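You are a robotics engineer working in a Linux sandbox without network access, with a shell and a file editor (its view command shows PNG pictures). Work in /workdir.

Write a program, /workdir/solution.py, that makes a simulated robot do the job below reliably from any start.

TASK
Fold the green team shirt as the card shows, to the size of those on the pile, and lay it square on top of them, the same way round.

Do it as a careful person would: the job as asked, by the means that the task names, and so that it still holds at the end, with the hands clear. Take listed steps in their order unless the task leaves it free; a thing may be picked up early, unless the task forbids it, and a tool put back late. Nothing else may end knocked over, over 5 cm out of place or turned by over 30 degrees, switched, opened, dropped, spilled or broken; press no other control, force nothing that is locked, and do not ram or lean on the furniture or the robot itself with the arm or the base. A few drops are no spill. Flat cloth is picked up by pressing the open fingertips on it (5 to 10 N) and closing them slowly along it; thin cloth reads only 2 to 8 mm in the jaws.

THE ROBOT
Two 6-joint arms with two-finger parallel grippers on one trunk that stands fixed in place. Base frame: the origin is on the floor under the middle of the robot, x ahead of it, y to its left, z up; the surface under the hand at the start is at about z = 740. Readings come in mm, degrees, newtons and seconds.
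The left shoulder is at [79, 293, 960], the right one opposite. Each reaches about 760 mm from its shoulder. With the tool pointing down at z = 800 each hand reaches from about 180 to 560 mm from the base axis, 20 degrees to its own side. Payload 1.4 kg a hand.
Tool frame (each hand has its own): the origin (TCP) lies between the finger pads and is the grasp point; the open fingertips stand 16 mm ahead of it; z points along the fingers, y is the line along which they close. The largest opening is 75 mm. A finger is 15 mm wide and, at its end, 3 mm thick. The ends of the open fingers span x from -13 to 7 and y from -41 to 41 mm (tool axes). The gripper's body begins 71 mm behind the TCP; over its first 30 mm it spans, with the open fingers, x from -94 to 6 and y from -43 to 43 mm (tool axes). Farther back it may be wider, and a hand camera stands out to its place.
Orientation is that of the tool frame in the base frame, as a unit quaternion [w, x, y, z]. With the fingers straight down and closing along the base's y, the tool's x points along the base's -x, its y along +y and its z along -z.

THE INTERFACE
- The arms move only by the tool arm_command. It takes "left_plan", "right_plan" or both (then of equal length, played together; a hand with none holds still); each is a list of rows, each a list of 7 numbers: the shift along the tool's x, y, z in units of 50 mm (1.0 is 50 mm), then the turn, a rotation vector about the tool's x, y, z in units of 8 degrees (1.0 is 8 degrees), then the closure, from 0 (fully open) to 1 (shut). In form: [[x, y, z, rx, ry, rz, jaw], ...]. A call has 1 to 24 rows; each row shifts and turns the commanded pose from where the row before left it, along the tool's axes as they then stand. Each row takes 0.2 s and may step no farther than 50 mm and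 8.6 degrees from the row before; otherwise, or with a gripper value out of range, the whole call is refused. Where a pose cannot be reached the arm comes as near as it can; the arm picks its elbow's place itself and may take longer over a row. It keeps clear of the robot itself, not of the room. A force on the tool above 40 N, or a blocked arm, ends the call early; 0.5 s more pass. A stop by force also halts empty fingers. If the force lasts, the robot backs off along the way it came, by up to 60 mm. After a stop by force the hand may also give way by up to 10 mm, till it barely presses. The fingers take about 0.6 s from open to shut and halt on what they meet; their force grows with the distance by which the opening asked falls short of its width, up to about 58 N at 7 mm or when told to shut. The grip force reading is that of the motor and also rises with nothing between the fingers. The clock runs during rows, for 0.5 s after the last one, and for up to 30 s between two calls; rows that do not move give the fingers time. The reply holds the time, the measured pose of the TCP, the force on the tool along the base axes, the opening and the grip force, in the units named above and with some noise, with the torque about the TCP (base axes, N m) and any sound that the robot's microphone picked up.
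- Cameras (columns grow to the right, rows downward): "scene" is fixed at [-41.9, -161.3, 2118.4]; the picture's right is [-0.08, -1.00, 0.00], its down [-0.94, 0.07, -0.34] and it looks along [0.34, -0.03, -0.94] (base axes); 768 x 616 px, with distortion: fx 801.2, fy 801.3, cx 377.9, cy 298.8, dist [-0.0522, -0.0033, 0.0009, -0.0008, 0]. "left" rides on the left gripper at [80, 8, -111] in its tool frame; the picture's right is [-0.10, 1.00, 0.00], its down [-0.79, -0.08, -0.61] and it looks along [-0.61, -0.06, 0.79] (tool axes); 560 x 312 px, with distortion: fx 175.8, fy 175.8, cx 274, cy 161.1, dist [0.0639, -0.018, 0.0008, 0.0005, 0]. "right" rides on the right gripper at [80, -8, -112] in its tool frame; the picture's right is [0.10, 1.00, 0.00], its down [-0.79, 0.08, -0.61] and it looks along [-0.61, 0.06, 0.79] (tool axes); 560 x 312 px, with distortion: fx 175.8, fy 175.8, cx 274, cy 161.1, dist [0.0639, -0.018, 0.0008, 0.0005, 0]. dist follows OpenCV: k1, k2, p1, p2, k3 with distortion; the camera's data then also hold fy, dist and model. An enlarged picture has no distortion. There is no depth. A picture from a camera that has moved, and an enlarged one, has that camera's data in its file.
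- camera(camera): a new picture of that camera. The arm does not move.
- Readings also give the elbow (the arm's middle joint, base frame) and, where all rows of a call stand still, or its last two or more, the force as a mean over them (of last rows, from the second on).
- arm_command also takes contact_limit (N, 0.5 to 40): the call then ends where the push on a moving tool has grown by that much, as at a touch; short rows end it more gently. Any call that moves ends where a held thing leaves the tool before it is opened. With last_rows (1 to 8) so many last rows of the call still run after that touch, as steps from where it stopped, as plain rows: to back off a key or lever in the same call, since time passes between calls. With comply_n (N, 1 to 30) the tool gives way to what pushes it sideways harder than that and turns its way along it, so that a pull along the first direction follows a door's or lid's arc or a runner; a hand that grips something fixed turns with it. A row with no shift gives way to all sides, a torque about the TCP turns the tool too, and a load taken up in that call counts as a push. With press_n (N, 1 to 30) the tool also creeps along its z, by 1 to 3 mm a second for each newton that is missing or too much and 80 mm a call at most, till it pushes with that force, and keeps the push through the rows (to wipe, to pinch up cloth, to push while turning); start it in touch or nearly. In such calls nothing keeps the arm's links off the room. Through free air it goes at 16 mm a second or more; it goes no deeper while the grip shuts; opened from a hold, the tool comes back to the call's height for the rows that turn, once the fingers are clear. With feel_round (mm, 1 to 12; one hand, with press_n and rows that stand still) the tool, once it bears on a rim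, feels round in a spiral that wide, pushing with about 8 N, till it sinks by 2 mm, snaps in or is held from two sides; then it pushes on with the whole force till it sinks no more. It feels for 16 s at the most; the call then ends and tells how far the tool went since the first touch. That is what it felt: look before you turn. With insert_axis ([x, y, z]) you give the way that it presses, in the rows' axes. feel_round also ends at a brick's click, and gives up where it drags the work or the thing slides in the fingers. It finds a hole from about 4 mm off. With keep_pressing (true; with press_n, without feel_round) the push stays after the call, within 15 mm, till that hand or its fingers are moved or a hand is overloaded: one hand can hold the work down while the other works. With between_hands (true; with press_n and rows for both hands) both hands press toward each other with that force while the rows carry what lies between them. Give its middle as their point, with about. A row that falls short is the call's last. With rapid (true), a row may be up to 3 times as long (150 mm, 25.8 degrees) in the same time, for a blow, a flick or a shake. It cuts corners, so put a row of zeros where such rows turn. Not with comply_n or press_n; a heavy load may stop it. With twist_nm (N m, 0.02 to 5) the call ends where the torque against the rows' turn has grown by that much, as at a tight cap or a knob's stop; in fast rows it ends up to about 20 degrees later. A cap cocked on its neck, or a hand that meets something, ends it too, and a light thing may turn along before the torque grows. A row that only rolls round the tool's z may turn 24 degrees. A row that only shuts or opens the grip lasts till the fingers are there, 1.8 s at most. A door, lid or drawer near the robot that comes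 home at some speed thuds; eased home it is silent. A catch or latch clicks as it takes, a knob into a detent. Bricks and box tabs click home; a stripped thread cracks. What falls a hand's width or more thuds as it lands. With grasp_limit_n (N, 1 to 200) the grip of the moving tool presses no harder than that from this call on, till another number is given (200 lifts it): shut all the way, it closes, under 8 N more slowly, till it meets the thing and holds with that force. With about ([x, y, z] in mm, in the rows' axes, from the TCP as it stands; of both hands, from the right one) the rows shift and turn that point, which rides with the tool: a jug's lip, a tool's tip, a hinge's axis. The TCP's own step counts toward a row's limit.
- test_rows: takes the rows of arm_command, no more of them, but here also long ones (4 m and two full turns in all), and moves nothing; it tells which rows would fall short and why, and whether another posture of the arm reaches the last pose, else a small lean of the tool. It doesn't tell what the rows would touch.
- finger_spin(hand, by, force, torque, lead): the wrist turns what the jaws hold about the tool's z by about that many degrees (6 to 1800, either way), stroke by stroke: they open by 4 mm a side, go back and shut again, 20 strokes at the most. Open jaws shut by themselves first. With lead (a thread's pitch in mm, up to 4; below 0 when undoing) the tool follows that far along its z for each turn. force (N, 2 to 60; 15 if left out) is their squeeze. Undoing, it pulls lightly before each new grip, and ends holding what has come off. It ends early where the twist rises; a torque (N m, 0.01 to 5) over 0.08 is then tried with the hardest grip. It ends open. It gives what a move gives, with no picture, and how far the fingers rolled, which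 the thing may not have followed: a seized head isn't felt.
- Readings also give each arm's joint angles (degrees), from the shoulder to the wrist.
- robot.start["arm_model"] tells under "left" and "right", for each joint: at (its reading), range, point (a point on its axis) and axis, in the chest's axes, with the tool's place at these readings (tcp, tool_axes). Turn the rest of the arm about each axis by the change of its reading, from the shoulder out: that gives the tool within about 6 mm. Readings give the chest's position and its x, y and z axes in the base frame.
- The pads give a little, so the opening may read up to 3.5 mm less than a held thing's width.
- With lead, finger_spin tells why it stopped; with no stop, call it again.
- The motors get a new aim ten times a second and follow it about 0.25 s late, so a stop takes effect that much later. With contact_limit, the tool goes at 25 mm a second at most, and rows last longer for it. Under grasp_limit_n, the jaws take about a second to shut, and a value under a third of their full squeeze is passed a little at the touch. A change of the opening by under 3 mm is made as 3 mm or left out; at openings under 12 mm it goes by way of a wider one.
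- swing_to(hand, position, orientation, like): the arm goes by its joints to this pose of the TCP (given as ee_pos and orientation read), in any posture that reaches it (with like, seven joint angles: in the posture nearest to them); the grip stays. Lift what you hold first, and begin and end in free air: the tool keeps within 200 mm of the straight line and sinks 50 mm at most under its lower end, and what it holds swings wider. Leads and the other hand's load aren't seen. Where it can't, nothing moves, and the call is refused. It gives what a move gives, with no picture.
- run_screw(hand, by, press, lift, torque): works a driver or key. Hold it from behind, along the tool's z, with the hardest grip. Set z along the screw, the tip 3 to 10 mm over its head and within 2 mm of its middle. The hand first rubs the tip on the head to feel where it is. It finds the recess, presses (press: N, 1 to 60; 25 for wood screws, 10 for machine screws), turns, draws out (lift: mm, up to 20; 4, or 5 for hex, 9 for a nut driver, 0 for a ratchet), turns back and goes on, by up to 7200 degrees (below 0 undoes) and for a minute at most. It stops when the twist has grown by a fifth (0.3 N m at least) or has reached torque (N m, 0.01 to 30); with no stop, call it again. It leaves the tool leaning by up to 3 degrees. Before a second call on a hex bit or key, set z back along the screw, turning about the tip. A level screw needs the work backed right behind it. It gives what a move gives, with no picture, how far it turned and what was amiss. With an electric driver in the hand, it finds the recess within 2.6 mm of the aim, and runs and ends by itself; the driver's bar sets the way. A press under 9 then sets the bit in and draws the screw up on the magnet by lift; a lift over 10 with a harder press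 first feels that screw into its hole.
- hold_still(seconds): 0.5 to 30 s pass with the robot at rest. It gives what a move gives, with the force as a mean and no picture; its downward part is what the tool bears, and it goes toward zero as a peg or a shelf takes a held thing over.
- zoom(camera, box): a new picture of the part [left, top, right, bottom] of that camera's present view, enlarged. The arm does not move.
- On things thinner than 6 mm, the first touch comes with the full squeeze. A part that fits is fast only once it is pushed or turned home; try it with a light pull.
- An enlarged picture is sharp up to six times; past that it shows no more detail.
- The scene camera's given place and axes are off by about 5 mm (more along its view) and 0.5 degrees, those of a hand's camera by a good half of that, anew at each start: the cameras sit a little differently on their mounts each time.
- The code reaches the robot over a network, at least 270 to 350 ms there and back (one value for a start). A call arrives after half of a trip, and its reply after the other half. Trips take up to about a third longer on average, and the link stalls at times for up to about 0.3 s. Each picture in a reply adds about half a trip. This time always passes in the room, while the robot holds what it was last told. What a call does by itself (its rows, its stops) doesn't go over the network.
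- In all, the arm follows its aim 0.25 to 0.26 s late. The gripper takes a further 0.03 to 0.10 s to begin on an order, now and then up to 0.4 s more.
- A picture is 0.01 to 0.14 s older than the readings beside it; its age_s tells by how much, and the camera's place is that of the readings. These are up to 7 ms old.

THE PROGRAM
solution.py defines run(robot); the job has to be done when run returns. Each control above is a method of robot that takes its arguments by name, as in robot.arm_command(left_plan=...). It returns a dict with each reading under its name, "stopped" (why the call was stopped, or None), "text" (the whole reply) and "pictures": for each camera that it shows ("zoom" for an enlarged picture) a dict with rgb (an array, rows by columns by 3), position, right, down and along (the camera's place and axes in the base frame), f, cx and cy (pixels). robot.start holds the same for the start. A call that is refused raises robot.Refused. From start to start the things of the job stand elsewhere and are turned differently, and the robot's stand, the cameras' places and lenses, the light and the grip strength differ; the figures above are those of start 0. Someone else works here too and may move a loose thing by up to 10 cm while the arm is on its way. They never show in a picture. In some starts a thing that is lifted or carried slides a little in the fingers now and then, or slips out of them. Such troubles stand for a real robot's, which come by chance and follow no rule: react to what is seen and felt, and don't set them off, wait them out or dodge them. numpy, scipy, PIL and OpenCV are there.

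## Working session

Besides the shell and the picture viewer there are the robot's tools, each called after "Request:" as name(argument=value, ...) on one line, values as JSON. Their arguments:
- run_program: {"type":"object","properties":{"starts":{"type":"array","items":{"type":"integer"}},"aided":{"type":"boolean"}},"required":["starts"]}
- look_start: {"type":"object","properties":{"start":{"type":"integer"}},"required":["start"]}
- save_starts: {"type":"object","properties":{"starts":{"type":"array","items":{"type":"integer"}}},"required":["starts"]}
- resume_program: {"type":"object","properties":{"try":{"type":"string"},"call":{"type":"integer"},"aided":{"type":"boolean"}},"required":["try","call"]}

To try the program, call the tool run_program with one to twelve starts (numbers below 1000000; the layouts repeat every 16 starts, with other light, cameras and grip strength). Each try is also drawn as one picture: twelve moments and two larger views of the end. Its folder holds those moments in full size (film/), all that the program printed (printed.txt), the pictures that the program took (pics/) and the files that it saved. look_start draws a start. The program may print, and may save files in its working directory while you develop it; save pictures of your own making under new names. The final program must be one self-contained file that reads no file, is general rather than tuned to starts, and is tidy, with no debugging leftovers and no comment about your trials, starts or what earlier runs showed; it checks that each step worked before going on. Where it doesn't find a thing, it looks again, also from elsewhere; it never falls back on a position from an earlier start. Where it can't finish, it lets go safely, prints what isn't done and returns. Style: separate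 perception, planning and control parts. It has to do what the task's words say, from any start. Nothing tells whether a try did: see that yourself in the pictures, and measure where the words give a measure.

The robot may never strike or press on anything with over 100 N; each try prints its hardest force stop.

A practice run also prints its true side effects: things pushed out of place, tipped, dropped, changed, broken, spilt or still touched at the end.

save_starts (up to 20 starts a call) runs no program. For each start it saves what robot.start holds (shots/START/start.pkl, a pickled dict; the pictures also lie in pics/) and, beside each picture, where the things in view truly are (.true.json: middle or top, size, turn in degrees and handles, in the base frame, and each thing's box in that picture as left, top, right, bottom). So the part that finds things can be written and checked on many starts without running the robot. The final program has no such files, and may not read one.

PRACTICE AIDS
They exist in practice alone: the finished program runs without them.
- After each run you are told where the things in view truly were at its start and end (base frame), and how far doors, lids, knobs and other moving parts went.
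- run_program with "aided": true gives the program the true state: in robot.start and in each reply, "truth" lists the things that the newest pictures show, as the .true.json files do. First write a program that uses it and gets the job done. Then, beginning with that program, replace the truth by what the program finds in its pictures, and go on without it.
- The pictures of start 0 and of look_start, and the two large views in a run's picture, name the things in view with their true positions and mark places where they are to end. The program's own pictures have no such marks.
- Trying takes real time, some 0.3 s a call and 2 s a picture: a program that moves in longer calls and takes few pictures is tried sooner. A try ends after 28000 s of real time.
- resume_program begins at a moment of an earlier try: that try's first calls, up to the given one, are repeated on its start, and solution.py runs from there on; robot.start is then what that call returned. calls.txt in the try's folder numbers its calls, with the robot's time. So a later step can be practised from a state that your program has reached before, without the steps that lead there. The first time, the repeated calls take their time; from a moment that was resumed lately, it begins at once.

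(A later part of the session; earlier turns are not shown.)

```bash
cd /workdir; cat src/c_planning.py
```

```text
# ---------------------------------------------------------------- planning

Pose = namedtuple("Pose", "position axes gap")
OPEN = 75.0
FOLDED = np.array([244.0, 215.0, 21.0])       # length, width, thickness
CORNERS = np.array([[1, 1], [1, -1], [-1, -1], [-1, 1]])
SHIRT_MIDDLE = np.array([255.0, 0.0])
SWING = np.array([-28.0, -22.0, 12.0])        # of a sleeve, as the corner below it goes in
DIP = 2.0                                     # the roll that sets the gathering finger lower
ROOM = 8.0                                    # the margin that a path should keep


def fingertips(axes):
    """The tool point with which the ends of the fingers meet the table."""
    return stacked(-7 * np.clip(6 * axes[..., 2, 0], -1, 1), 0, 16)


def blades(axes):
    """The middle of the fingers' long edges, as a tool point."""
    return np.broadcast_to([-51.0, 0.0, -19.0], axes.shape[:-1])


def placed(point, axes, gap=OPEN, touch=fingertips):
    return Pose(point - dot(axes, touch(axes)[..., None, :]), axes, gap)


def touching(pose, touch=fingertips):
    return pose.position + pose.axes @ touch(pose.axes)


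def shifted(pose, shift=0.0, gap=None):
    return Pose(pose.position + shift, pose.axes, pose.gap if gap is None else gap)


def pressed(arm, pose, force, touch=fingertips):
    """The aim that holds a pose against the table with that force."""
    joints = arm.pressing(arm.joints(pose.position, pose.axes), touch(pose.axes), force)
    return Pose(*arm.pose(joints), pose.gap)


def line(a, b, rows):
    turn = turn_between(a.axes, b.axes)
    return [Pose(a.position + s * (b.position - a.position), a.axes @ turned(s * turn),
                 a.gap + s * (b.gap - a.gap)) for s in np.arange(1, rows + 1) / rows]


def rows_between(a, b, step=49.0, turn=8.5):
    return int(max(norm(a.position - b.position) / step,
                   norm(turn_between(a.axes, b.axes)) / turn)) + 1


def swing(arm, a, b, rows=None):
    """A path through free air along which the joints move evenly."""
    rows = rows or rows_between(a, b, 42, 7.5)
    first, last = arm.joints(a.position, a.axes), arm.joints(b.position, b.axes)
    return [Pose(*arm.pose(first + s * (last - first)), a.gap + s * (b.gap - a.gap))
            for s in np.arange(1, rows + 1) / rows]


def room(arm, path):
    return arm.margin(np.array([p.position for p in path]), np.array([p.axes for p in path])).min()


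def raised(arm, pose):
    """The pose lifted clear of the cloth, and tipped as far as the arm needs."""
    tips = np.arange(-12, 13, 4)
    position, axes = pose.position + 70 * UP, pose.axes @ turned(stacked(0, tips, 0))
    cost = abs(tips) + 10 * np.maximum(ROOM - arm.margin(position, axes), 0)
    return Pose(position, axes[cost.argmin()], pose.gap)


Stroke = namedtuple("Stroke", "arm path force touch room")


def plan_stroke(arm, points, angles, force, gap=OPEN, touch=fingertips):
    """Press the fingers on the cloth and draw them along these points."""
    path = follow(points, angles, gap, touch)
    ends = [path[0], path[-1]]
    ends = [raised(arm, pose) for pose in ends] + [pressed(arm, pose, force, touch) for pose in ends]
    return Stroke(arm, path, force, touch, min(room(arm, path + ends), ROOM))


def steer(arm, points, wish, leeway, touch=fingertips):
    """The angles nearest to the wished ones at which the arm follows the points.

    leeway gives a step and a number of steps for each of yaw, lean and roll.
    """
    points = np.atleast_2d(points)
    steps = np.stack(np.meshgrid(*[np.arange(-n, n + 1) for _, n in leeway]), -1).reshape(-1, 3)
    angles = np.broadcast_to(wish, points.shape)[:, None] + steps * [s for s, _ in leeway]
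    poses = placed(points[:, None], orient(angles), touch=touch)
    cost = dot(steps, steps) + 30 * np.maximum(ROOM - arm.margin(poses.position, poses.axes), 0)
    total, before = cost[0], []
    if len(points) > 1:
        jump = 4.0 * norm(steps[:, None] - steps) ** 2
        for here in cost[1:]:
            before.append((total[:, None] + jump).argmin(0))
            total = (total[:, None] + jump).min(0) + here
    choice = [total.argmin()]
    for links in before[::-1]:
        choice.insert(0, links[choice[0]])
    return angles[np.arange(len(points)), choice]


def follow(points, angles, gap=0.0, touch=fingertips):
    return [placed(p, axes, gap, touch) for p, axes in zip(points, orient(angles))]


class Grip:
    """A pinch: one finger stays at the point, the other gathers cloth up to it."""

    def __init__(self, arm, point, outward, angles, opening, touch=fingertips):
        self.arm, self.point, self.opening, self.touch = arm, point, opening, touch
        self.angles, self.axes = angles, orient(angles)
        self.outward = self.axes[:, 1] * np.sign(self.axes[:, 1] @ outward)

    def pose(self, height=0.0, gap=None):
        gap = self.opening if gap is None else gap
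        level = self.outward * [1, 1, 0]
        lift = height + abs(self.outward[2]) * gap / 2
        return placed(self.point + level * gap / 2 + UP * lift, self.axes, gap, self.touch)

    def approach(self):
        return [self.pose(70), self.pose(50), self.pose(30)]

    def closing(self, force):
        start, end = (pressed(self.arm, self.pose(0, gap), force, self.touch)
                      for gap in (self.opening, 0))
        return (line(self.pose(30), self.pose(), 3) + line(self.pose(), start, 2) + [start]
                + line(start, end, 6) + [end] * 2)


def letting_go(end, onward, sweep, back):
    """Open away from the cloth, brush its gathered edge out and rise."""
    across = end.axes[:, 1] * np.sign(end.axes[:, 1] @ onward)
    opened = shifted(end, 15 * across + UP * max(0, -30 * across[2]), 30.0)
    swept = shifted(opened, sweep * onward)
    return (line(end, opened, 2) + [opened] + line(opened, swept, 3)
            + line(swept, shifted(swept, back + 45 * UP), 2))


def arc(start, end, rise, rows):
    """Points of a half turn from start to end; rise is 1 for a half circle."""
    angle = np.linspace(0, np.pi, rows + 1)[:, None]
    return (start + (end - start) * (1 - np.cos(angle)) / 2
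            + UP * rise * norm(end - start) / 2 * np.sin(angle))


Flip = namedtuple("Flip", "grip carry release room")


def plan_flip(arm, shirt, side, start, end, opening, first, last, leeway, rise, sweep, rows):
    """Pinch the shirt at (u, v) on one side and turn that part over, inward.

    first and last are the wished angles of the hand at the two ends.
    """
    inward = -side * shirt.v
    here, there = shirt.at(start[0], side * start[1]), shirt.at(end[0], side * end[1], end[2])
    angles, = steer(arm, here - inward * opening / 2, first, leeway[:2] + [(1, 0)])
    last, = steer(arm, there + inward * (sweep + 12), np.add(last, [first[0] - angles[0], 0, 0]), leeway)
    grip = Grip(arm, here, -inward, angles, opening)
    carry = follow(arc(here + 8 * UP, there, rise, rows), np.linspace(angles, last, rows + 1))
    outward = heading(bearing(there - BASE[arm.hand]))
    back = -35 * outward * (norm(there - BASE[arm.hand]) > 500)
    release = letting_go(carry[-1], inward, sweep, back)
    return Flip(grip, carry, release, room(arm, grip.approach() + [grip.pose()] + carry + release))


def plan_corner(arm, shirt, side, _size=(), dip=DIP):
    """Take the shirt's side near the hem and lay it in."""
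    return plan_flip(arm, shirt, side, (TUNE.cu, 158), (TUNE.cu, TUNE.cv, 14), 44, (shirt.yaw, -6, -dip * side),
                     (shirt.yaw, -6, 20 * side), [(6, 5), (6, 5), (8, 4)], TUNE.crise, 22, 10)


def plan_sleeve(arm, shirt, side, swing=SWING, dip=DIP):
    """Take a sleeve by its cuff and lay it across, the shirt's side with it."""
    return plan_flip(arm, shirt, side, CUFF + swing[:2], (CUFF[0] + TUNE.du, TUNE.sv, 18), 46,
                     (shirt.yaw + (25 + swing[2]) * side, 8, -dip * side), (shirt.yaw - 25 * side, 8, 20 * side),
                     [(5, 7), (8, 6), (8, 6)], TUNE.rise, 35, 16)


def best_plan(planner, arms, shirt, side, *details):
    """The plan for the arm on that side, or for the other if it has more room."""
    near, far = (planner(arms[hand], shirt, side, *details) for hand in list(SIDE)[::side])
    return near if near.room >= min(far.room, ROOM - 2) else far


BITE = 32.0                                   # how far from an edge it is pinched


def plan_edge_grips(arms, edge, outward, width, lean, bite=BITE):
    """Pinches near both ends of an edge, the hands leaning apart to clear one another.

    The edge's u points away from the robot; outward is 1 if that is off the cloth.
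    """
    grips = {}
    for hand, side in SIDE.items():
        point = edge.at(-outward * bite, side * (width / 2 - TUNE.inset))
        angles, = steer(arms[hand], point + 24 * outward * edge.u + 50 * (outward > 0) * UP, (edge.yaw - 90 * side, lean, 0),
                        [(1, 0), (1, 0), (3, 8)])
        grips[hand] = Grip(arms[hand], point, outward * edge.u, angles, bite + 16)
    return grips


def edge_room(arms, edge, outward):
    grips = plan_edge_grips(arms, edge, outward, FOLDED[1], 25)
    return min(room(g.arm, g.approach()[1:] + [g.pose()]) for g in grips.values())


def plan_pair(grips, middles, yaws, tilts=0.0, taut=None):
    """Carry both pinches along a path of their midpoint, the edge taut between.

    A tilt swings the fingers away from the robot.
    """
    lifted = np.clip((np.maximum.accumulate(middles[:, 2]) - TABLE) / 60, 0, 1)
    half = norm(grips["left"].point - grips["right"].point) / 2 + (TUNE.taut if taut is None else taut) * lifted
    yaws, paths = np.broadcast_to(yaws, half.shape), {}
    for hand, grip in grips.items():
        side = SIDE[hand]
        points = middles + side * half[:, None] * heading(yaws + 90)
        wish = stacked(yaws - 90 * side, grip.angles[1], side * tilts)
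        paths[hand] = follow(points, steer(grip.arm, points, wish, [(1, 0), (1, 0), (4, 12)]))
    return paths


def pair_room(grips, paths):
    return min(room(grips[hand].arm, path) for hand, path in paths.items())


def plan_slide(arms, shirt, shift):
    """Draw the spread shirt along by a fingertip near its leading edge."""
    way = shift / norm(shift)
    start, span, _ = outline_sides(spread_outline())
    rim = np.linspace(start, start + span, 30).reshape(-1, 2) - SHIRT_MIDDLE
    lead = rim[np.argmax(rim @ way / norm(rim))] * 0.85 + SHIRT_MIDDLE
    points = shirt.at(*np.linspace(lead, lead + shift, int(norm(shift) / 12) + 3).T)
    plans = []
    for arm in arms.values():
        yaw = bearing(points[0] - BASE[arm.hand])
        angles = max((steer(arm, p, (yaw, 5, 0), [(1, 0), (4, 12), (1, 0)])[0] for p in points[[0, -1]]),
                     key=lambda a: abs(a[1] - 5))
        plans.append((plan_stroke(arm, points, [angles] * len(points), 6, gap=0.0), abs(angles[1])))
    return max(plans, key=lambda plan: plan[0].room - plan[1] / 20)[0]


def working_room(arms, shirt):
    """The least room that any pinch on the spread shirt would leave."""
    least = edge_room(arms, shirt, -1) - 8
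    for side in (-1, 1):
        for planner in (plan_corner, plan_sleeve):
            if least > -4:
                least = min(least, best_plan(planner, arms, shirt, side).room)
    return least


def choose_shift(arms, shirt):
    """The shortest slide (u, v) that brings the whole shirt within easy reach."""
    if working_room(arms, shirt) >= 2:
        return np.zeros(2)
    best = np.array([250.0, np.clip(shirt.origin[1], -60, 200)])
    shifts = [shirt.uv(best + [x, y]) for x in (0, 12, -10) for y in (0, -25, 25)]
    rooms = [min(working_room(arms, shirt.moved(*s)), 3) - abs(s[1]) / 25 for s in shifts]
    return shifts[np.argmax(rooms)]


SPIN_GAIN = 0.73
HANG = 215.0


def plan_spin(arm, packet, goal):
    """Turn and shift the packet under the open fingertips; it lags the turn."""
    turn = np.clip(wrap(goal.yaw - packet.yaw) / SPIN_GAIN, -200, 200)
    rows = int(max(abs(turn) / 8, norm(goal.origin - packet.origin) / 20)) + 3
    points = np.linspace(packet.at(0, 0, 8), goal.at(0, 0, 8), rows)
    yaws = bearing(points - BASE[arm.hand]).mean() + turn * np.linspace(-0.5, 0.5, rows)
    angles = steer(arm, points, stacked(yaws, 13, 0), [(1, 0), (3, 6), (3, 2)])
    return plan_stroke(arm, points, angles, TUNE.spinforce)


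def fold_edge(packet):
    """The fold of a packet that lies with its collar towards the robot."""
    return packet.frame.moved(-packet.size[0] / 2, 0, 180)


def lay_points(pile):
    """Down behind the pile, then forward over it so that the collar trails."""
    share = np.linspace(0, 1, 15)
    far, near = FOLDED[0] / 2 + 25, TUNE.stop - FOLDED[0] / 2
    low = TUNE.z1 + (HANG - 35 - TUNE.z1) * (1 - np.minimum(share / 0.9, 1) ** TUNE.ex)
    points = pile.at(np.r_[far - 40, far, far + 5, far + (near - far) * share], 0,
                     np.r_[HANG + 25, HANG + 20, HANG - 5, low])
    return points, np.r_[0, 0, 0, share] * TUNE.tip


def plan_lay(grips, edge, pile):
    """Peel the packet off the table, carry it over and lay it on the pile."""
    lay, tilts = lay_points(pile)
    start = (grips["left"].point + grips["right"].point) / 2 + 8 * UP
    top = edge.at(-110, 0, lay[0, 2] - TABLE)
    angle = np.linspace(0, np.pi / 2, 12)[:, None]
    lift = start + (top - start) * ([1, 1, 0] * (1 - np.cos(angle)) + UP * np.sin(angle))
    share = (1 - np.cos(np.linspace(0, np.pi, 14)[1:-1])) / 2
    carry = top + share[:, None] * (lay[0] - top)
    yaws = edge.yaw + wrap(pile.yaw - edge.yaw) * np.r_[np.zeros(len(lift)), share, np.ones(len(lay))]
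    paths = plan_pair(grips, np.r_[lift, carry, lay], yaws, np.r_[np.zeros(len(lift) + len(carry)), tilts], TUNE.ltaut)
    cuts = np.cumsum([0, len(lift), len(carry) + 3, len(lay) - 3])
    return [{hand: path[a:b] for hand, path in paths.items()} for a, b in zip(cuts, cuts[1:])]


def lay_room(arms, pile):
    """The least room that the two hands have while they lay the packet on this pile."""
    grips = plan_edge_grips(arms, Frame((480, 0), 0), 1, FOLDED[1], 22)
    points, tilts = lay_points(pile)
    points = np.r_[points[[1, 3, 10, -1]], pile.at([-135, -125], 0, [25, 75])]
    return pair_room(grips, plan_pair(grips, points, pile.yaw, tilts[[1, 3, 10, -1, -1, 0]]))


def choose_pile_place(arms, pile):
    """The nearest place for the pile at which both hands reach all over it."""
    places = [Frame((x, y), np.clip(pile.yaw, -13, 8), pile.origin[2])
              for x in range(360, 430, 20) for y in range(-300, -90, 20)]
    for place in sorted(places, key=lambda p: norm(p.origin - pile.origin)):
        if min(lay_room(arms, place.moved(u, v)) for u, v in ((-12, -12), (12, -12))) >= 4:
            return place
    raise GiveUp("there is no place at which both hands reach the pile")


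def clearance(packet, pile):
    """The gap between a packet and a pile that lie at these frames."""
    corners = CORNERS * FOLDED[:2] / 2
    rim = np.linspace(corners, np.roll(corners, 1, 0), 8).reshape(-1, 2)
    return (abs(pile.uv(packet.at(*rim.T))) - FOLDED[:2] / 2).max(1).min()


def choose_turning_place(place):
    """Where to leave the packet: collar towards the robot, beside the pile's place."""
    goals = [Frame((378, y), 165) for y in range(60, 200, 10)]
    return next((goal for goal in goals if clearance(goal, place) > 60), goals[-1])


def plan_drag(arm, start, goal, height, force, touch=blades):
    """Slide the pile under the open fingers, which lie across its way if they can."""
    share = np.linspace(0, 1, int(norm(goal.origin - start.origin) / 16) + 4)
    share = (share + (1 - np.cos(np.pi * share)) / 2) / 2
    way, turn = goal.origin - start.origin, wrap(goal.yaw - start.yaw)
    swing = bearing(start.origin + way / 2 - BASE[arm.hand])
    plans = []
    for offset in (0, 30, -30):
        points = start.at(0, offset, height) + share[:, None] * way
        for yaw in swing + np.arange(-90, 91, 10):
            angles = stacked(yaw + turn * (share - 0.5), -39.5 * (touch is blades), 0)
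            askew = abs(np.sin(np.radians(yaw - bearing(way))))
            plans.append((plan_stroke(arm, points, angles, force, touch=touch), 2 * askew + abs(offset) / 15))
    return max(plans, key=lambda plan: plan[0].room - plan[1])[0]
```

```bash
cd /workdir; cat src/d_control.py
```

```text
# ----------------------------------------------------------------- control

class Stopped(Exception):
    """A move ended early, or the fingers are empty."""


def plan_rows(start, path):
    """The rows of arm_command that lead from a pose along a path."""
    return [[float(x) for x in (*a.axes.T @ (b.position - a.position) / 50,
                                *turn_between(a.axes, b.axes) / 8,
                                np.clip(1 - b.gap / OPEN, 0, 1))]
            for a, b in zip([start] + path, path)]


class Body:
    """The robot's arms and cameras, driven in true poses rather than readings."""

    def __init__(self, robot):
        self.robot, self.state = robot, robot.start
        self.arms = {hand: Arm(hand) for hand in SIDE}
        self.aims = {hand: self._reading(hand) for hand in SIDE}
        self.cameras = {hand: HandCamera(self.arms[hand], self.aims[hand], self.state["pictures"][hand])
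                        for hand in SIDE}
        self.cameras["scene"] = SceneCamera()

    def _reading(self, hand):
        w, x, y, z = self.state[hand + "_orientation"]
        return Pose(np.array(self.state[hand + "_ee_pos"], float),
                    Rotation.from_quat([x, y, z, w]).as_matrix(), self.opening(hand))

    def _true(self, hand, pose):
        return Pose(*self.arms[hand].pose(inverse(hand, pose.position, pose.axes)[0]), pose.gap)

    def _motor(self, hand, pose):
        return Pose(*forward(hand, self.arms[hand].joints(pose.position, pose.axes)), pose.gap)

    def aim(self, hand):
        """Where the hand was last sent."""
        return self._true(hand, self.aims[hand])

    def pose(self, hand):
        """Where the hand has got to."""
        return self._true(hand, self._reading(hand))

    def opening(self, hand):
        return float(self.state[hand + "_opening"])

    def look(self, *names):
        return [View(self.cameras[name], self.robot.camera(camera=name)["pictures"][name])
                for name in names]

    def reaches(self, paths):
        """Whether the robot itself finds every pose of these paths in reach."""
        plans = {hand + "_plan": plan_rows(self.aims[hand], [self._motor(hand, p) for p in path])
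                 for hand, path in paths.items()}
        return "fall short" not in self.robot.test_rows(**plans)["text"]

    def play(self, paths):
        """Run the hands' paths together; raise Stopped if they end early."""
        steps = {hand: [self.aims[hand]] for hand in paths}
        for k in range(max(map(len, paths.values()))):
            goals = {hand: self._motor(hand, path[min(k, len(path) - 1)]) for hand, path in paths.items()}
            rows = max(rows_between(steps[hand][-1], goals[hand]) for hand in paths)
            for hand in paths:
                steps[hand] += line(steps[hand][-1], goals[hand], rows)
        count = len(steps[hand]) - 1
        for part in np.array_split(np.arange(1, count + 1), -(-count // 24)):
            parts = {hand: steps[hand][part[0]:part[-1] + 1] for hand in paths}
            self.state = self.robot.arm_command(
                **{hand + "_plan": plan_rows(self.aims[hand], parts[hand]) for hand in paths})
            self.aims.update({hand: parts[hand][-1] for hand in paths})
            if self.state["stopped"] or "short by" in self.state["text"]:
                for hand in paths:
                    self.aims[hand] = self._reading(hand)._replace(gap=self.aims[hand].gap)
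                raise Stopped(self.state["stopped"] or "a pose was out of reach")

    def swings(self, goals):
        """Paths of equal length that take the hands to these poses."""
        rows = max(rows_between(self.aim(hand), goal, 42, 7.5) for hand, goal in goals.items())
        return {hand: swing(self.arms[hand], self.aim(hand), goal, rows) for hand, goal in goals.items()}

    def go(self, goals):
        self.play(self.swings(goals))

    def hover(self, grips):
        """Bring the opened fingers to just above their pinches."""
        paths = self.swings({grip.arm.hand: grip.approach()[0] for grip in grips})
        self.play({grip.arm.hand: paths[grip.arm.hand] + grip.approach() for grip in grips})

    def pinch(self, grips, force):
        """Press the open fingers down and close them on the cloth."""
        self.play({grip.arm.hand: grip.closing(force) for grip in grips})
        self.check_hold(grip.arm.hand for grip in grips)

    def check_hold(self, hands):
        for hand in hands:
            if self.opening(hand) < 0.9:
                raise Stopped("the %s hand holds no cloth" % hand)

    @contextmanager
    def attempt(self):
        """Let go if what is done within is stopped, so that it can be tried anew."""
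        try:
            yield
        except Stopped as trouble:
            print("Letting go:", trouble)
            self.let_go(SIDE)

    def let_go(self, hands):
        """Open where the hands are, and lift them clear."""
        paths = {}
        for hand in hands:
            here = self.pose(hand)
            opened = shifted(here, 3 * UP, max(here.gap, 40.0))
            clear = shifted(opened, UP * max(TABLE + 170 - here.position[2], 0))
            inward = -heading(bearing(clear.position - BASE[hand]))
            for _ in range(12):
                if inverse(hand, clear.position, clear.axes)[1] < 12:
                    clear = shifted(clear, 8 * inward)
            paths[hand] = [opened] * 4 + line(opened, clear, 6)
        self.play(paths)
```

```bash
cd /workdir; cat src/e_job.py
```

```text
# ----------------------------------------------------------------- the job

SURVEY = [                  # x, y, z, yaw, lean, roll of the left hand; mirrored
    (310, 240, 990, -15, -12, 0), (400, 150, 890, 25, 5, -15), (470, 150, 880, -80, 18, 12),
    (330, 170, 900, -85, -10, 0), (300, 230, 970, -45, 25, -14), (390, 260, 985, 10, 12, 18),
    (320, 140, 875, -10, -15, 10), (300, 300, 1000, 25, -20, 0),
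]
PARK = {hand: Pose(np.array([300.0, 480.0 * s, 980.0]), orient((20 * s, 10, 0)), OPEN)
        for hand, s in SIDE.items()}
PILE_PRINT = np.array([-34.0, 1.0])           # the disc from a piled shirt's middle
DOUBT = 8.0                                   # the most that a fit may leave
TRIES = 3

# What goes in on each side: station is the u from which it is looked at, and
# patch a place (u, v) that it covers as long as it lies out.
Part = namedtuple("Part", "name station patch outline size leeway planner")
PARTS = [Part("corners", 100, (12, 145), flank_outline, (), (), plan_corner),
         Part("sleeves", 260, (300, 170), sleeve_outline, SWING, (20, 20, 8), plan_sleeve)]


class Job:
    def __init__(self, robot):
        self.body = Body(robot)
        self.arms = self.body.arms
        self.pile = None

    # Looking

    def look(self, *names):
        """New views, with the pile left out of what counts as the shirt."""
        return self.without_pile(self.body.look(*names))

    def without_pile(self, views):
        corners = CORNERS * (FOLDED[:2] / 2 + 22)
        for view in views:
            view.hide([self.pile.at(u, v, z) for u, v in corners for z in (5, TABLE - self.pile.origin[2])])
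        return views

    def look_from(self, spots, scene=True, gap=OPEN):
        """Send hands to a point each, at about the given angles, and look."""
        goals = {}
        for hand, (point, wish) in spots.items():
            angles, = steer(self.arms[hand], point, wish, [(10, 3), (6, 6), (8, 4)])
            goals[hand] = placed(point, orient(angles), gap)
        self.body.go(goals)
        return self.body.look(*goals, *["scene"] * scene)

    def find_pile(self, views):
        """Take the pile's place from the print on its top shirt, if that shows."""
        near, radius = (self.pile.origin, 170) if self.pile else ((400, 0), 900)
        top = self.pile.origin[2] if self.pile else TABLE + 3 * FOLDED[2]
        mark = locate_print(views, top, near, radius)
        if mark:
            top = TABLE + FOLDED[2] * max(round((mark.origin[2] - TABLE) / FOLDED[2]), 1)
            mark = locate_print(views, top, near, radius, doubt=0.5)
        if mark:
            self.pile = mark.moved(*-PILE_PRINT)
        return mark is not None

    def survey(self):
        """Find the spread shirt and the pile, and the errors of arms and cameras."""
        for attempt in range(TRIES):
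            views = []
            for x, y, z, yaw, lean, roll in SURVEY:
                views += self.look_from({hand: (np.array([x + 15 * attempt, y * s, z - 16]), (yaw * s, lean, roll * s))
                                         for hand, s in SIDE.items()}, scene=False)
            self.body.go(PARK)
            views += self.body.look("scene", *SIDE)
            self.pile = None
            if not self.find_pile(views):
                continue
            rough, _ = search(cloth_map(self.without_pile(views), RIM), spread_outline(),
                              np.arange(-180, 180, 6), (300, 0), 450)
            shirt = fit_outline(views, rough, spread_outline, calibrate=True,
                                gates=(35, 28, 22, 17, 13, 10, 7, 5, 4, 4)).frame
            self.find_pile(views)
            if sorted(mismatch([view], shirt, spread_outline(), RIM)[0] for view in views[:-3])[-2] < 25:
                return shirt
        raise GiveUp("I did not find the spread shirt and the pile")

    def refind(self, views, frame, shape, size=(), leeway=(), height=RIM, turn=15, radius=120):
        """Fit an outline anew near where it was last known to lie."""
        rough, _ = search(cloth_map(views, height), shape(size),
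                          frame.yaw + np.arange(-turn, turn + 1, 3), frame.origin, radius)
        return fit_outline(views, rough, shape, size, leeway, height)

    def look_over(self, shirt, u):
        """Views from above both sides of the shirt, so far from its hem."""
        return self.without_pile(self.look_from(
            {hand: (shirt.at(u, 150 * s, 220), (shirt.yaw - 20 * s, -5, 0)) for hand, s in SIDE.items()}))

    def find_spread(self, shirt):
        return self.refind(self.look_over(shirt, 110), shirt, spread_outline).frame

    # Steps

    def bring_within_reach(self, shirt):
        for _ in range(TRIES):
            shift = choose_shift(self.arms, shirt)
            if norm(shift) < 10:
                break
            self.stroke(plan_slide(self.arms, shirt, shift))
            shirt = self.find_spread(shirt.moved(*shift))
        return shirt

    def stroke(self, plan, amends=0):
        """Press the fingers on the cloth and draw them along a path.

        The soft arm lags under a load; amends is how often that is made up for.
        """
        arm, path, force, touch, _ = plan
        hand, first, last = arm.hand, path[0], shifted(path[-1], 4 * UP)
        above = raised(arm, first)
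        self.body.go({hand: above, OTHER[hand]: PARK[OTHER[hand]]})
        down = [pressed(arm, pose, force, touch) for pose in path]
        self.body.play({hand: line(above, first, 4) + line(first, down[0], 2) + down + down[-1:]})
        for _ in range(amends):
            aim, lag = self.body.aim(hand), (touching(last, touch) - touching(self.body.pose(hand), touch)) * [1, 1, 0]
            if 4 < norm(lag) < 60:
                self.body.play({hand: line(aim, shifted(aim, lag), 3)})
        self.body.play({hand: line(self.body.aim(hand), down[-1], 2) + line(down[-1], last, 2)
                        + line(last, raised(arm, last), 3)})

    def flip(self, plan, force):
        """Pinch part of the shirt, turn it over and let it go."""
        hand = plan.grip.arm.hand
        with self.body.attempt():
            self.body.go({OTHER[hand]: PARK[OTHER[hand]]})
            self.body.hover([plan.grip])
            self.body.pinch([plan.grip], force)
            self.body.play({hand: line(self.body.aim(hand), plan.carry[0], 2) + plan.carry[1:] + plan.release})

    def fold_in(self, shirt, part):
        """Turn a part of the shirt in on both sides, looking again after each."""
        tried = dict.fromkeys((1, -1), 0)
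        for attempt in range(3 + TRIES):
            views = self.look_over(shirt, part.station + 10 * attempt)
            cover = {s: covered(views, shirt, np.multiply(part.patch, [1, s]), (35, 25 * s)) for s in (1, -1)}
            log("   cover", np.array(list(cover.values())) * 100)
            out = [s for s in (1, -1) if cover[s] > 0.3]
            if not out:
                return shirt
            side = out[0]
            fit = fit_outline(views, shirt, lambda size: part.outline(side, size), part.size, part.leeway,
                              gates=(25, 20, 14, 9, 6, 4, 4))
            D.note(fit)
            if fit.doubt < DOUBT:
                shirt = fit.frame
                plan = best_plan(part.planner, self.arms, shirt, side, fit.size, TUNE.dip + 3 * min(tried[side], 2))
                self.flip(plan, min(6 + 2 * tried[side], 10))
                tried[side] += 1
        raise GiveUp("the %s did not go in" % part.name)

    def fold_sides(self, shirt):
        for part in PARTS:
            shirt = self.fold_in(shirt, part)
        return self.find_strip(shirt)

    def find_strip(self, shirt):
        views = self.look_from({hand: (shirt.at(130, 140 * s, 215), (shirt.yaw - 25 * s, -5, 0))
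                                for hand, s in SIDE.items()})
        D.snap(self, "strip", shirt, shirt.at(240, 0), 290)
        views += self.look_from({hand: (shirt.at(70, 135 * s, 140), (shirt.yaw - 90 * s, 22, 0))
                                 for hand, s in SIDE.items()}, scene=False)
        return fit_outline(self.without_pile(views), shirt, strip_outline, [FOLDED[1]] * 3, [30] * 3,
                           TABLE + 9, (30, 22, 15, 10, 7, 6))

    def take_edge(self, edge, outward, width, force, bite=BITE):
        """Pinch an edge near both its ends."""
        for lean in (19, 22, 25, 28, 32):
            grips = plan_edge_grips(self.arms, edge, outward, width, lean, bite)
            if outward > 0 and any(grip.angles[2] for grip in grips.values()):
                continue
            if self.body.reaches({hand: [shifted(pose, -8 * SIDE[hand] * edge.v)
                                         for pose in (g.pose(70), g.pose(30), g.pose(), g.pose(8, 0))]
                                  for hand, g in grips.items()}):
                break
        self.body.hover(grips.values())
        self.body.pinch(grips.values(), force)
        return grips

    def fold_hem(self, strip):
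        frame = strip.frame
        grips = self.take_edge(frame, -1, strip.size[0], TUNE.hforce)
        lifted = (265 - frame.origin[0]) / frame.u[0]
        share = np.linspace(0, 1, 12)
        self.body.play(plan_pair(grips, frame.at(BITE + (lifted - BITE) * share, 0, 8 + (TUNE.H - 8) * share), frame.yaw))
        views = self.look("scene", *SIDE)
        drawn = frame.moved(lifted + 552 - TUNE.H - 481)
        top = fit_outline(views, drawn, lambda _: collar_outline(strip.size), height=TABLE + 5,
                          gates=(35, 25, 18, 12, 8, 6)).frame
        end, aside = frame.uv(top.at(TUNE.uend - BITE, 0))
        fold, hang = frame.uv(top.at(498 - FOLDED[0] + 10, 0))[0], FOLDED[0] - BITE - 10
        angle = np.linspace(0, np.pi / 2, 13)
        u = np.r_[lifted, (lifted + fold) / 2, fold + (end - fold) * np.sin(angle), end + 15 + TUNE.hsweep]
        z = np.r_[TUNE.H, (TUNE.H + hang) / 2, TUNE.hz1 + (hang - TUNE.hz1) * np.cos(angle), TUNE.hz1]
        paths = plan_pair(grips, frame.at(u, np.linspace(0, aside + TUNE.aside, len(u)), z), frame.yaw)
        self.body.play({hand: path[:-1] for hand, path in paths.items()})
        for hand, (*_, last, swept) in paths.items():
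            swept, opened = shifted(swept, gap=30.0), shifted(last, 15 * frame.u, 30.0)
            paths[hand] = (line(last, opened, 2) + [opened] + line(opened, swept, 3)
                           + line(swept, shifted(swept, 50 * UP - 30 * frame.u), 2))
        self.body.play(paths)
        D.snap(self, "hem free", top, top.at(400, 0), 170)
        return self.find_packet(top.moved(498 - FOLDED[0] / 2), FOLDED[:2], 9)

    def find_packet(self, guess, size, turn):
        x, y, _ = guess.origin
        views = self.look_from({hand: (np.array([x - 40, y + 135 * s, TABLE + 190]), (-55 * s, 0, 0))
                                for hand, s in SIDE.items()})
        return self.refind(self.without_pile(views), guess, packet_outline, size, (15, 15), TABLE + 13, turn, 90)

    def look_at_print(self, pile):
        """Views of the top of the pile from close by, with both hands if they reach."""
        spots = {hand: (pile.at(-25, 105 * s, 150), (pile.yaw - 90 * s, 18, 0)) for hand, s in SIDE.items()}
        if norm(spots["left"][0] - BASE["left"]) < 620:
            return self.look_from(spots)
        views = []
        self.body.go({"left": PARK["left"]})
        for u, v, z, yaw in ((-40, 70, 170, -35), (-20, -30, 150, 25)):
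            point = pile.at(u, v, z)
            point[0] = max(point[0], 300)
            views += self.look_from({"right": (point, (bearing(point - BASE["right"]) + yaw, -20, 0))}, scene=not views)
        return views

    def check_pile(self):
        if not self.find_pile(self.look_at_print(self.pile)):
            raise GiveUp("I lost sight of the pile")

    def turn_packet(self, packet, place):
        """Turn the packet round on the table, out of the way of the pile's place."""
        goal = choose_turning_place(place)
        for _ in range(TRIES):
            left, right = (plan_spin(arm, packet.frame, goal) for arm in self.arms.values())
            self.stroke(left if left.room > min(right.room, ROOM - 3) - 1 else right)
            packet = self.find_packet(goal, packet.size, 36)
            if (abs(wrap(packet.frame.yaw - goal.yaw)) < 25 and clearance(packet.frame, place) > 30
                    and edge_room(self.arms, fold_edge(packet), 1) > 3):
                return packet
        raise GiveUp("the packet did not turn round")

    def fetch_pile(self, place):
        """Slide the pile to where both hands reach it."""
        arm, touch = self.arms["right"], blades if TUNE.blades else fingertips
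        for _ in range(TRIES):
            if lay_room(self.arms, self.pile) >= 3:
                return
            self.stroke(plan_drag(arm, self.pile, place, 0, TUNE.inforce, touch), 2)
            self.pile = place
            self.check_pile()
            D.snap(self, "fetched", self.pile, self.pile.at(0, 0, 0), 200)
        if lay_room(self.arms, self.pile) < 0:
            raise GiveUp("the pile did not come within reach")

    def lay_on_pile(self, packet):
        edge = fold_edge(packet)
        grips = self.take_edge(edge, 1, packet.size[1], TUNE.cforce, TUNE.bite)
        D.snap(self, "pinched", packet.frame, packet.frame.at(-30, 0), 170)
        lift, carry, lay = plan_lay(grips, edge, self.pile)
        self.body.play({hand: line(self.body.aim(hand), path[0], 2) + path[1:] for hand, path in lift.items()})
        D.snap(self, "hanging", edge.moved(-110), edge.at(-110, 0, 180), 190, "left")
        self.body.play(carry)
        D.snap(self, "carried", self.pile, self.pile.at(140, 0, 100), 190)
        self.body.play(lay)
        D.snap(self, "laid", self.pile, self.pile.at(0, 0, 20), 170)
        mark = locate_print(self.body.look("scene", *SIDE), self.pile.origin[2] + 25, self.pile.origin, 150, 8)
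        log("   held print", mark and (self.pile.uv(mark.moved(*-PILE_PRINT).origin), wrap(mark.yaw - self.pile.yaw), mark.origin[2]))
        onward = -self.pile.u
        self.body.play({hand: letting_go(path[-1], onward, TUNE.sweep, -15 * onward) for hand, path in lay.items()})

    def find_laid(self, pile):
        """The frame of the shirt that lies on the pile, from its print."""
        mark = locate_print(self.look_at_print(pile), pile.origin[2] + 25, pile.origin, 150, 6)
        D.snap(self, "seen", pile, pile.at(0, 0, 20), 170)
        if not mark:
            raise GiveUp("the chest print does not show on top of the pile")
        return mark.moved(*-PILE_PRINT)

    def return_pile(self, laid, home):
        """Slide the pile back, with the shirt on it."""
        arm = self.arms["right"]
        skew = wrap(self.pile.yaw - laid.yaw)
        offset = laid.uv(self.pile.origin)
        for attempt in range(TRIES):
            if norm(home.uv(self.pile.origin)) < 12 and abs(wrap(home.yaw - self.pile.yaw)) < 10:
                return
            self.stroke(plan_drag(arm, self.pile, home, TUNE.outz, TUNE.outforce), 2)
            laid = self.find_laid(home)
            self.pile = Frame(laid.at(*offset), laid.yaw + skew, home.origin[2])

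    def do(self):
        shirt = self.bring_within_reach(self.survey())
        packet = self.fold_hem(self.fold_sides(shirt))
        place = self.pile if lay_room(self.arms, self.pile) >= 4 else choose_pile_place(self.arms, self.pile)
        log("place", place)
        packet = self.turn_packet(packet, place)
        self.check_pile()
        home = self.pile
        self.fetch_pile(place)
        self.lay_on_pile(packet)
        self.return_pile(self.find_laid(self.pile), home)
        self.body.go(PARK)
        D.snap(self, "end", self.pile, self.pile.at(0, 0, 0), 170)


def run(robot):
    job = Job(robot)
    try:
        job.do()
    except (GiveUp, Stopped) as trouble:
        print("Not done:", trouble)
        job.body.let_go(SIDE)
```

```bash
cd /workdir; cat dev/sim.py dev/ed.py dev/tab.py dev/zz.py dev/zs.py dev/replay.py; grep -v '^  c[0-9]' runs/018_start244/log.txt | cut -c1-200 | tail -30
```

```text
"""Kinematic dry run: renders flat outlines for the cameras, checks rows."""
import sys,os,pickle,json,numpy as np,cv2
sys.path.insert(0,'/workdir/dev')
from scipy.spatial.transform import Rotation
from util import truth
os.makedirs('/tmp/dry',exist_ok=True); os.chdir('/tmp/dry')
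def dry(k):
    os.environ['START']=str(k); G={}; exec(open('/workdir/solution.py').read(),G); Frame=G['Frame']; T=truth(k%16)
    S=pickle.load(open(f'/workdir/shots/{k%16}/start.pkl','rb')); t=max(T[1:],key=lambda x:x['centre'][2]); pile=Frame(t['centre'],t['yaw']+90,802); shirt=G['true_frame'](T[0])
    class R:
        class Refused(Exception): pass
        start=S; st=dict(S,stopped=None,text='')
        def arm_command(s,**k):
            for h in ('left','right'):
                if h+'_plan' not in k: continue
                rows=k[h+'_plan']; assert 1<=len(rows)<=24; q=s.st[h+'_orientation']; A=Rotation.from_quat([*q[1:],q[0]]); p=np.array(s.st[h+'_ee_pos'])
                for r in rows:
                    assert np.linalg.norm(r[:3])<=1 and np.linalg.norm(r[3:6])<=1.07 and 0<=r[6]<=1
                    p=p+A.apply(np.array(r[:3])*50); A=A*Rotation.from_rotvec(np.radians(r[3:6])*8)
                    m=G['Arm'](h).margin(p,A.as_matrix())
                    if m<0: G['log']('   !!margin',h,p.round(),round(m))
                q=A.as_quat(); s.st=dict(s.st); s.st[h+'_ee_pos']=p; s.st[h+'_orientation']=[q[3],*q[:3]]; s.st[h+'_opening']=max(3,75*(1-r[6]))
            return s.st
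        def test_rows(s,**k): return {'text':'every row is in reach'}
        def camera(s,camera): return S
        def zoom(s,**k): return S
    Job=G['Job']; Fit=G['Fit']
    def find_pile(s,v): s.pile=s.pile or pile; return True
    Job.find_pile=find_pile
    G['search']=lambda seen,o,yaws,near,radius:((shirt if radius>400 else Frame(near,np.mean(yaws))),1.)
    G['fit_outline']=lambda v,f,shape,size=(),*a,**k:Fit(f,np.array(size,float),1.,np.full(len(shape(size)),30))
    cnt=[0]
    def cov(v,f,c,s):
        cnt[0]+=1; return [1,1,0,1,0,0][(cnt[0]-1)%6]
    G['covered']=cov; G['mismatch']=lambda *a,**k:(0,0); G['locate_print']=lambda v,h,near,*a,**k:Frame(Frame(near,pile.yaw).at(-34,1),G['D'].yaw,830)
    lp=Job.look_at_print
    def look_at_print(s,p): G['D'].yaw=p.yaw; return lp(s,p)
    Job.look_at_print=look_at_print
    G['log']('==== start',k); G['run'](R())
if os.path.exists('log.txt'): os.remove('log.txt')
for k in sys.argv[1:]: dry(int(k))
A,B,P,C,J=['/workdir/src/'+n for n in ('a_geometry.py','b_perception.py','c_planning.py','d_control.py','e_job.py')]; T='/workdir/dev/tune.py'
def sub(f,a,b):
    s=open(f).read(); assert s.count(a)==1,(f,a,s.count(a)); open(f,'w').write(s.replace(a,b))
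def between(f,a,z,b):
    s=open(f).read(); i=s.index(a); k=s.index(z,i) if z else len(s); open(f,'w').write(s[:i]+b+s[k:])
import sys,re,glob
for d in sorted(glob.glob(f'/workdir/runs/{sys.argv[1]}_*'),key=lambda d:int(d.split('start')[1])):
    L=open(d+'/log.txt').read(); g=lambda p,i=0:(re.findall(p,L) or ['-'])[i]
    print(d.split('start')[1],g('VARIANT (.*)'),'strip',g(r'find_strip.*size (\[.*?\])'),'packet',g(r'find_packet.*size (\[.*?\])',-1),'held',g(r'held print (.*)')[:40].replace('array',''),'strokes',len(re.findall('drag x',L)))
    print('   hem',g(r'snap hem free c\d+ own (.*?) corners'))
    for i in (0,-1): print('   pile',g(r'print at (.*?) \{',i) if i==0 else g(r'print at .*? (true .*?) \{',i))
"""python zz.py run name[#i][:cam] cols W k... : one snap per start, as a grid"""
import sys,subprocess
from PIL import Image
run,name,cols,W=sys.argv[1],sys.argv[2],int(sys.argv[3]),int(sys.argv[4]); ks=sys.argv[5:]
if not ks:
    import glob; ks=sorted((d.split('start')[1] for d in glob.glob(f'/workdir/runs/{run}_start*')),key=int)
subprocess.run(['python','/workdir/dev/zs.py',run,name,str(W),*ks],check=True)
im=Image.open('/tmp/a.png'); w=im.size[0]; rows=-(-len(ks)//cols); o=Image.new('RGB',(cols*w,rows*W))
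for i in range(len(ks)): o.paste(im.crop((0,i*W,w,(i+1)*W)),((i%cols)*w,(i//cols)*W))
o.save('/tmp/a.png')
"""python zs.py run names(comma) W k... : zoom snaps by name; name:cam for a hand picture just before it"""
import sys; sys.path.insert(0,'/workdir/dev')
from pf import *
run,names,W=sys.argv[1],sys.argv[2].split(','),int(sys.argv[3]); ims=[]
for k in sys.argv[4:]:
    d=f'runs/{run}_start{k}'; L=open(d+'/log.txt').read(); pf=picfile(d); v=(re.findall('VARIANT (.*)',L) or [''])[0]
    for n in names:
        n,_,cam=n.replace('_',' ').partition(':'); n,_,i=n.partition('#'); m=re.findall('snap '+n+r' c(\d+)',L); i=int(i or -1)
        if not m or i>=len(m): ims.append(Image.new('RGB',(W,W))); continue
        c=int(m[i]); f=[f for q,f in pf.items() if q<=c and (cam or 'zoom') in f][-1]; im=Image.open(f).convert('RGB')
        if cam: im=im.crop((110,0,450,312))
        im=Image.fromarray((255*(np.array(im)/255.)**.7).astype(np.uint8)).resize((W,W),Image.BICUBIC); ImageDraw.Draw(im).text((4,4),f'{k} {n} {v}',fill=(255,0,0)); ims.append(im)
sheet(ims,len(names))
import sys,glob,re,pickle,json,os; sys.path.insert(0,'/workdir/dev')
from pf import *
exec(''.join(open(f).read() for f in sorted(glob.glob('/workdir/src/[a-e]_*.py'))+['/workdir/dev/tune.py']))
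np.set_printoptions(precision=1,suppress=True,linewidth=220)
class Run:
    def __init__(s,d):
        s.d=d; s.L=open(d+'/log.txt').read(); s.pf=picfile(d); st=pickle.load(open(d+'/state.pkl','rb'))
        s.arms={h:Arm(h) for h in SIDE}; s.cams={'scene':SceneCamera()}; s.cams['scene'].error[:]=st['errors']['scene']
        for h in SIDE:
            s.arms[h].error[:]=st['errors'][h]; c=HandCamera.__new__(HandCamera); c.arm=s.arms[h]; c.error=c.arm.error; c.offset,c.axes=st['mounts'][h]; s.cams[h]=c
        s.pile=st['pile'] and Frame(st['pile'][0],st['pile'][1],st['pile'][0][2])
    def steps(s,name):
        out=[]
        for m in re.finditer(name+r' c(\d+)-(\d+).*?-> (.*)',s.L):
            g=re.search(r'x (-?\d+), y (-?\d+), turned (-?[\d.]+)',m.group(3))
            out.append((int(m.group(1)),int(m.group(2)),g and Frame([float(g.group(1)),float(g.group(2))],float(g.group(3))),m.group(3)))
        return out
    def files(s,a,b): return [f for n,f in s.pf.items() if a<n<=b]
    def views(s,a,b,hide=True):
        V=[]
        for f in s.files(a,b):
            n=f[:-4].split('_')[-1]; v=View(s.cams['scene' if n=='zoom' else n],loadpic(f[:-4])); v.file=f; V.append(v)
        if hide: j=Job.__new__(Job); j.pile=s.pile; j.without_pile(V)
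        return V
def topview(v,F,z,hu=170,hv=170,res=.8,u0=0):
    U,V=np.meshgrid(np.arange(u0+hu,u0-hu,-res),np.arange(hv,-hv,-res),indexing='ij')
    im=v.from_above(v.rgb,F.at(U,V,z-F.origin[2])); im=(255*(np.clip(im,0,255)/255.)**.7).astype(np.uint8)
    px=lambda uv:np.c_[(hv-uv[:,1])/res,(u0+hu-uv[:,0])/res]
    return np.ascontiguousarray(im),px
survey c0-28 cpu 1.9 -> x 213, y 7, turned 12.3 z 740
    true own [[10,-182,2],[12,183,3],[399,272,3],[396,-278,3],[495,-3,2]] top 7 corners [[12,183,3],[10,-182,2],[396,-278,3],[399,272,3],[495,-3,2]] top 7
    errors [ 0.3  0.6  0.9  3.1 -2.4 -6.4 10.3  8.3  2.8 -2.6  1.3 -3.2] [  1.1  -0.4   0.   -1.8  -1.3   2.  -10.9  -4.7  -0.2  -4.3   0.2  -2.3] [ 0.2 -1.9  2.5 -0.1 -0.1  0.1]
   cover [99.5 99.5]
   fit 3 views; from x 213, y 7, turned 12.3 -> x 213, y 7, turned 12.7 size [] doubt 1.6 support [ 33 115   7  10  10  10  22   4   4   6   7   9   7]
    true own [[9,-183,2],[14,182,3],[401,269,3],[394,-281,3],[495,-7,2]] top 7
flip c32-36 cpu 0.1 -> None
   cover [ 0.6 99.3]
   fit 3 views; from x 213, y 7, turned 12.7 -> x 202, y 13, turned 12.2 size [] doubt 1.1 support [  2   0   1  10   6   1  23   9  15  36   9 136  57]
    true own [[8,-182,2],[26,17,9],[341,254,2],[398,-274,2],[485,3,2]] top 38
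flip c40-44 cpu 0.1 -> None
   cover [0.8 0.8]
   cover [99.5 99.5]
   fit 3 views; from x 202, y 13, turned 12.2 -> x 195, y -18, turned 16.0 size [-17.5 -11.8   9.6] doubt 1.8 support [37 32 31 24  7  8  9 10  9  8]
    true own [[35,-6,12],[38,45,10],[374,259,2],[352,-253,2],[493,-5,2]] top 38
flip c52-57 cpu 0.1 -> None
   cover [ 0.5 99.5]
   fit 3 views; from x 195, y -18, turned 16.0 -> x 193, y -20, turned 16.7 size [-28.1 -26.   12.4] doubt 1.9 support [11  7  9 10 10  6 21 24 34 61]
    true own [[38,-5,12],[43,40,8],[384,-20,19],[354,-254,2],[494,-5,2]] top 43
flip c61-66 cpu 0.1 -> None
   cover [0.5 0.5]
  snap strip c75 own [[43,-3,12],[43,41,8],[382,-19,8],[390,27,33],[491,-7,2]] top 44 corners [[35,100,10],[18,-71,13],[471,-120,6],[481,108,7],[491,-7,2]] top 44
   fit 5 views; from x 193, y -20, turned 16.7 -> x 202, y -7, turned 15.1 size [168.5 222.3 220.3] doubt 1.6 support [111 150   0   0   0   0   0   0   0   0 134 208  71]
find_strip c70-78 cpu 0.2 -> x 202, y -7, turned 15.1 size [168.5 222.3 220.3] doubt 1.6 support [111 150   0   0   0   0   0   0   0   0 134 208  71]
    true own [[31,-13,12],[29,31,8],[370,-19,8],[377,26,33],[479,-4,2]] top 44 corners [[20,90,10],[7,-81,13],[462,-117,6],[465,110,7],[479,-4,2]] top 44
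   test left hand would fall short: row 1 (row 1: the arm would meet the other arm; short by 14.0 mm and 3.0 degrees; another posture of the arm reaches the last pose) right hand
   test left hand would fall short: row 1, 3 (row 1: the arm would meet the other arm; short by 14.0 mm and 3.0 degrees; another posture of the arm reaches the last pose) right h
   test left hand would fall short: row 3 (row 3: the arm would meet the other arm; short by 19.0 mm and 0.0 degrees; another posture of the arm reaches the last pose) right hand
   test right hand would fall short: row 3 (row 3: the arm would meet the robot's body; short by 25.0 mm and 0.0 degrees; another posture of the arm reaches the last pose)
   test left hand would fall short: row 2, 3 (row 2: the arm would meet the robot's body; short by 11.0 mm and 0.0 degrees; another posture of the arm reaches the last pose) righ
```

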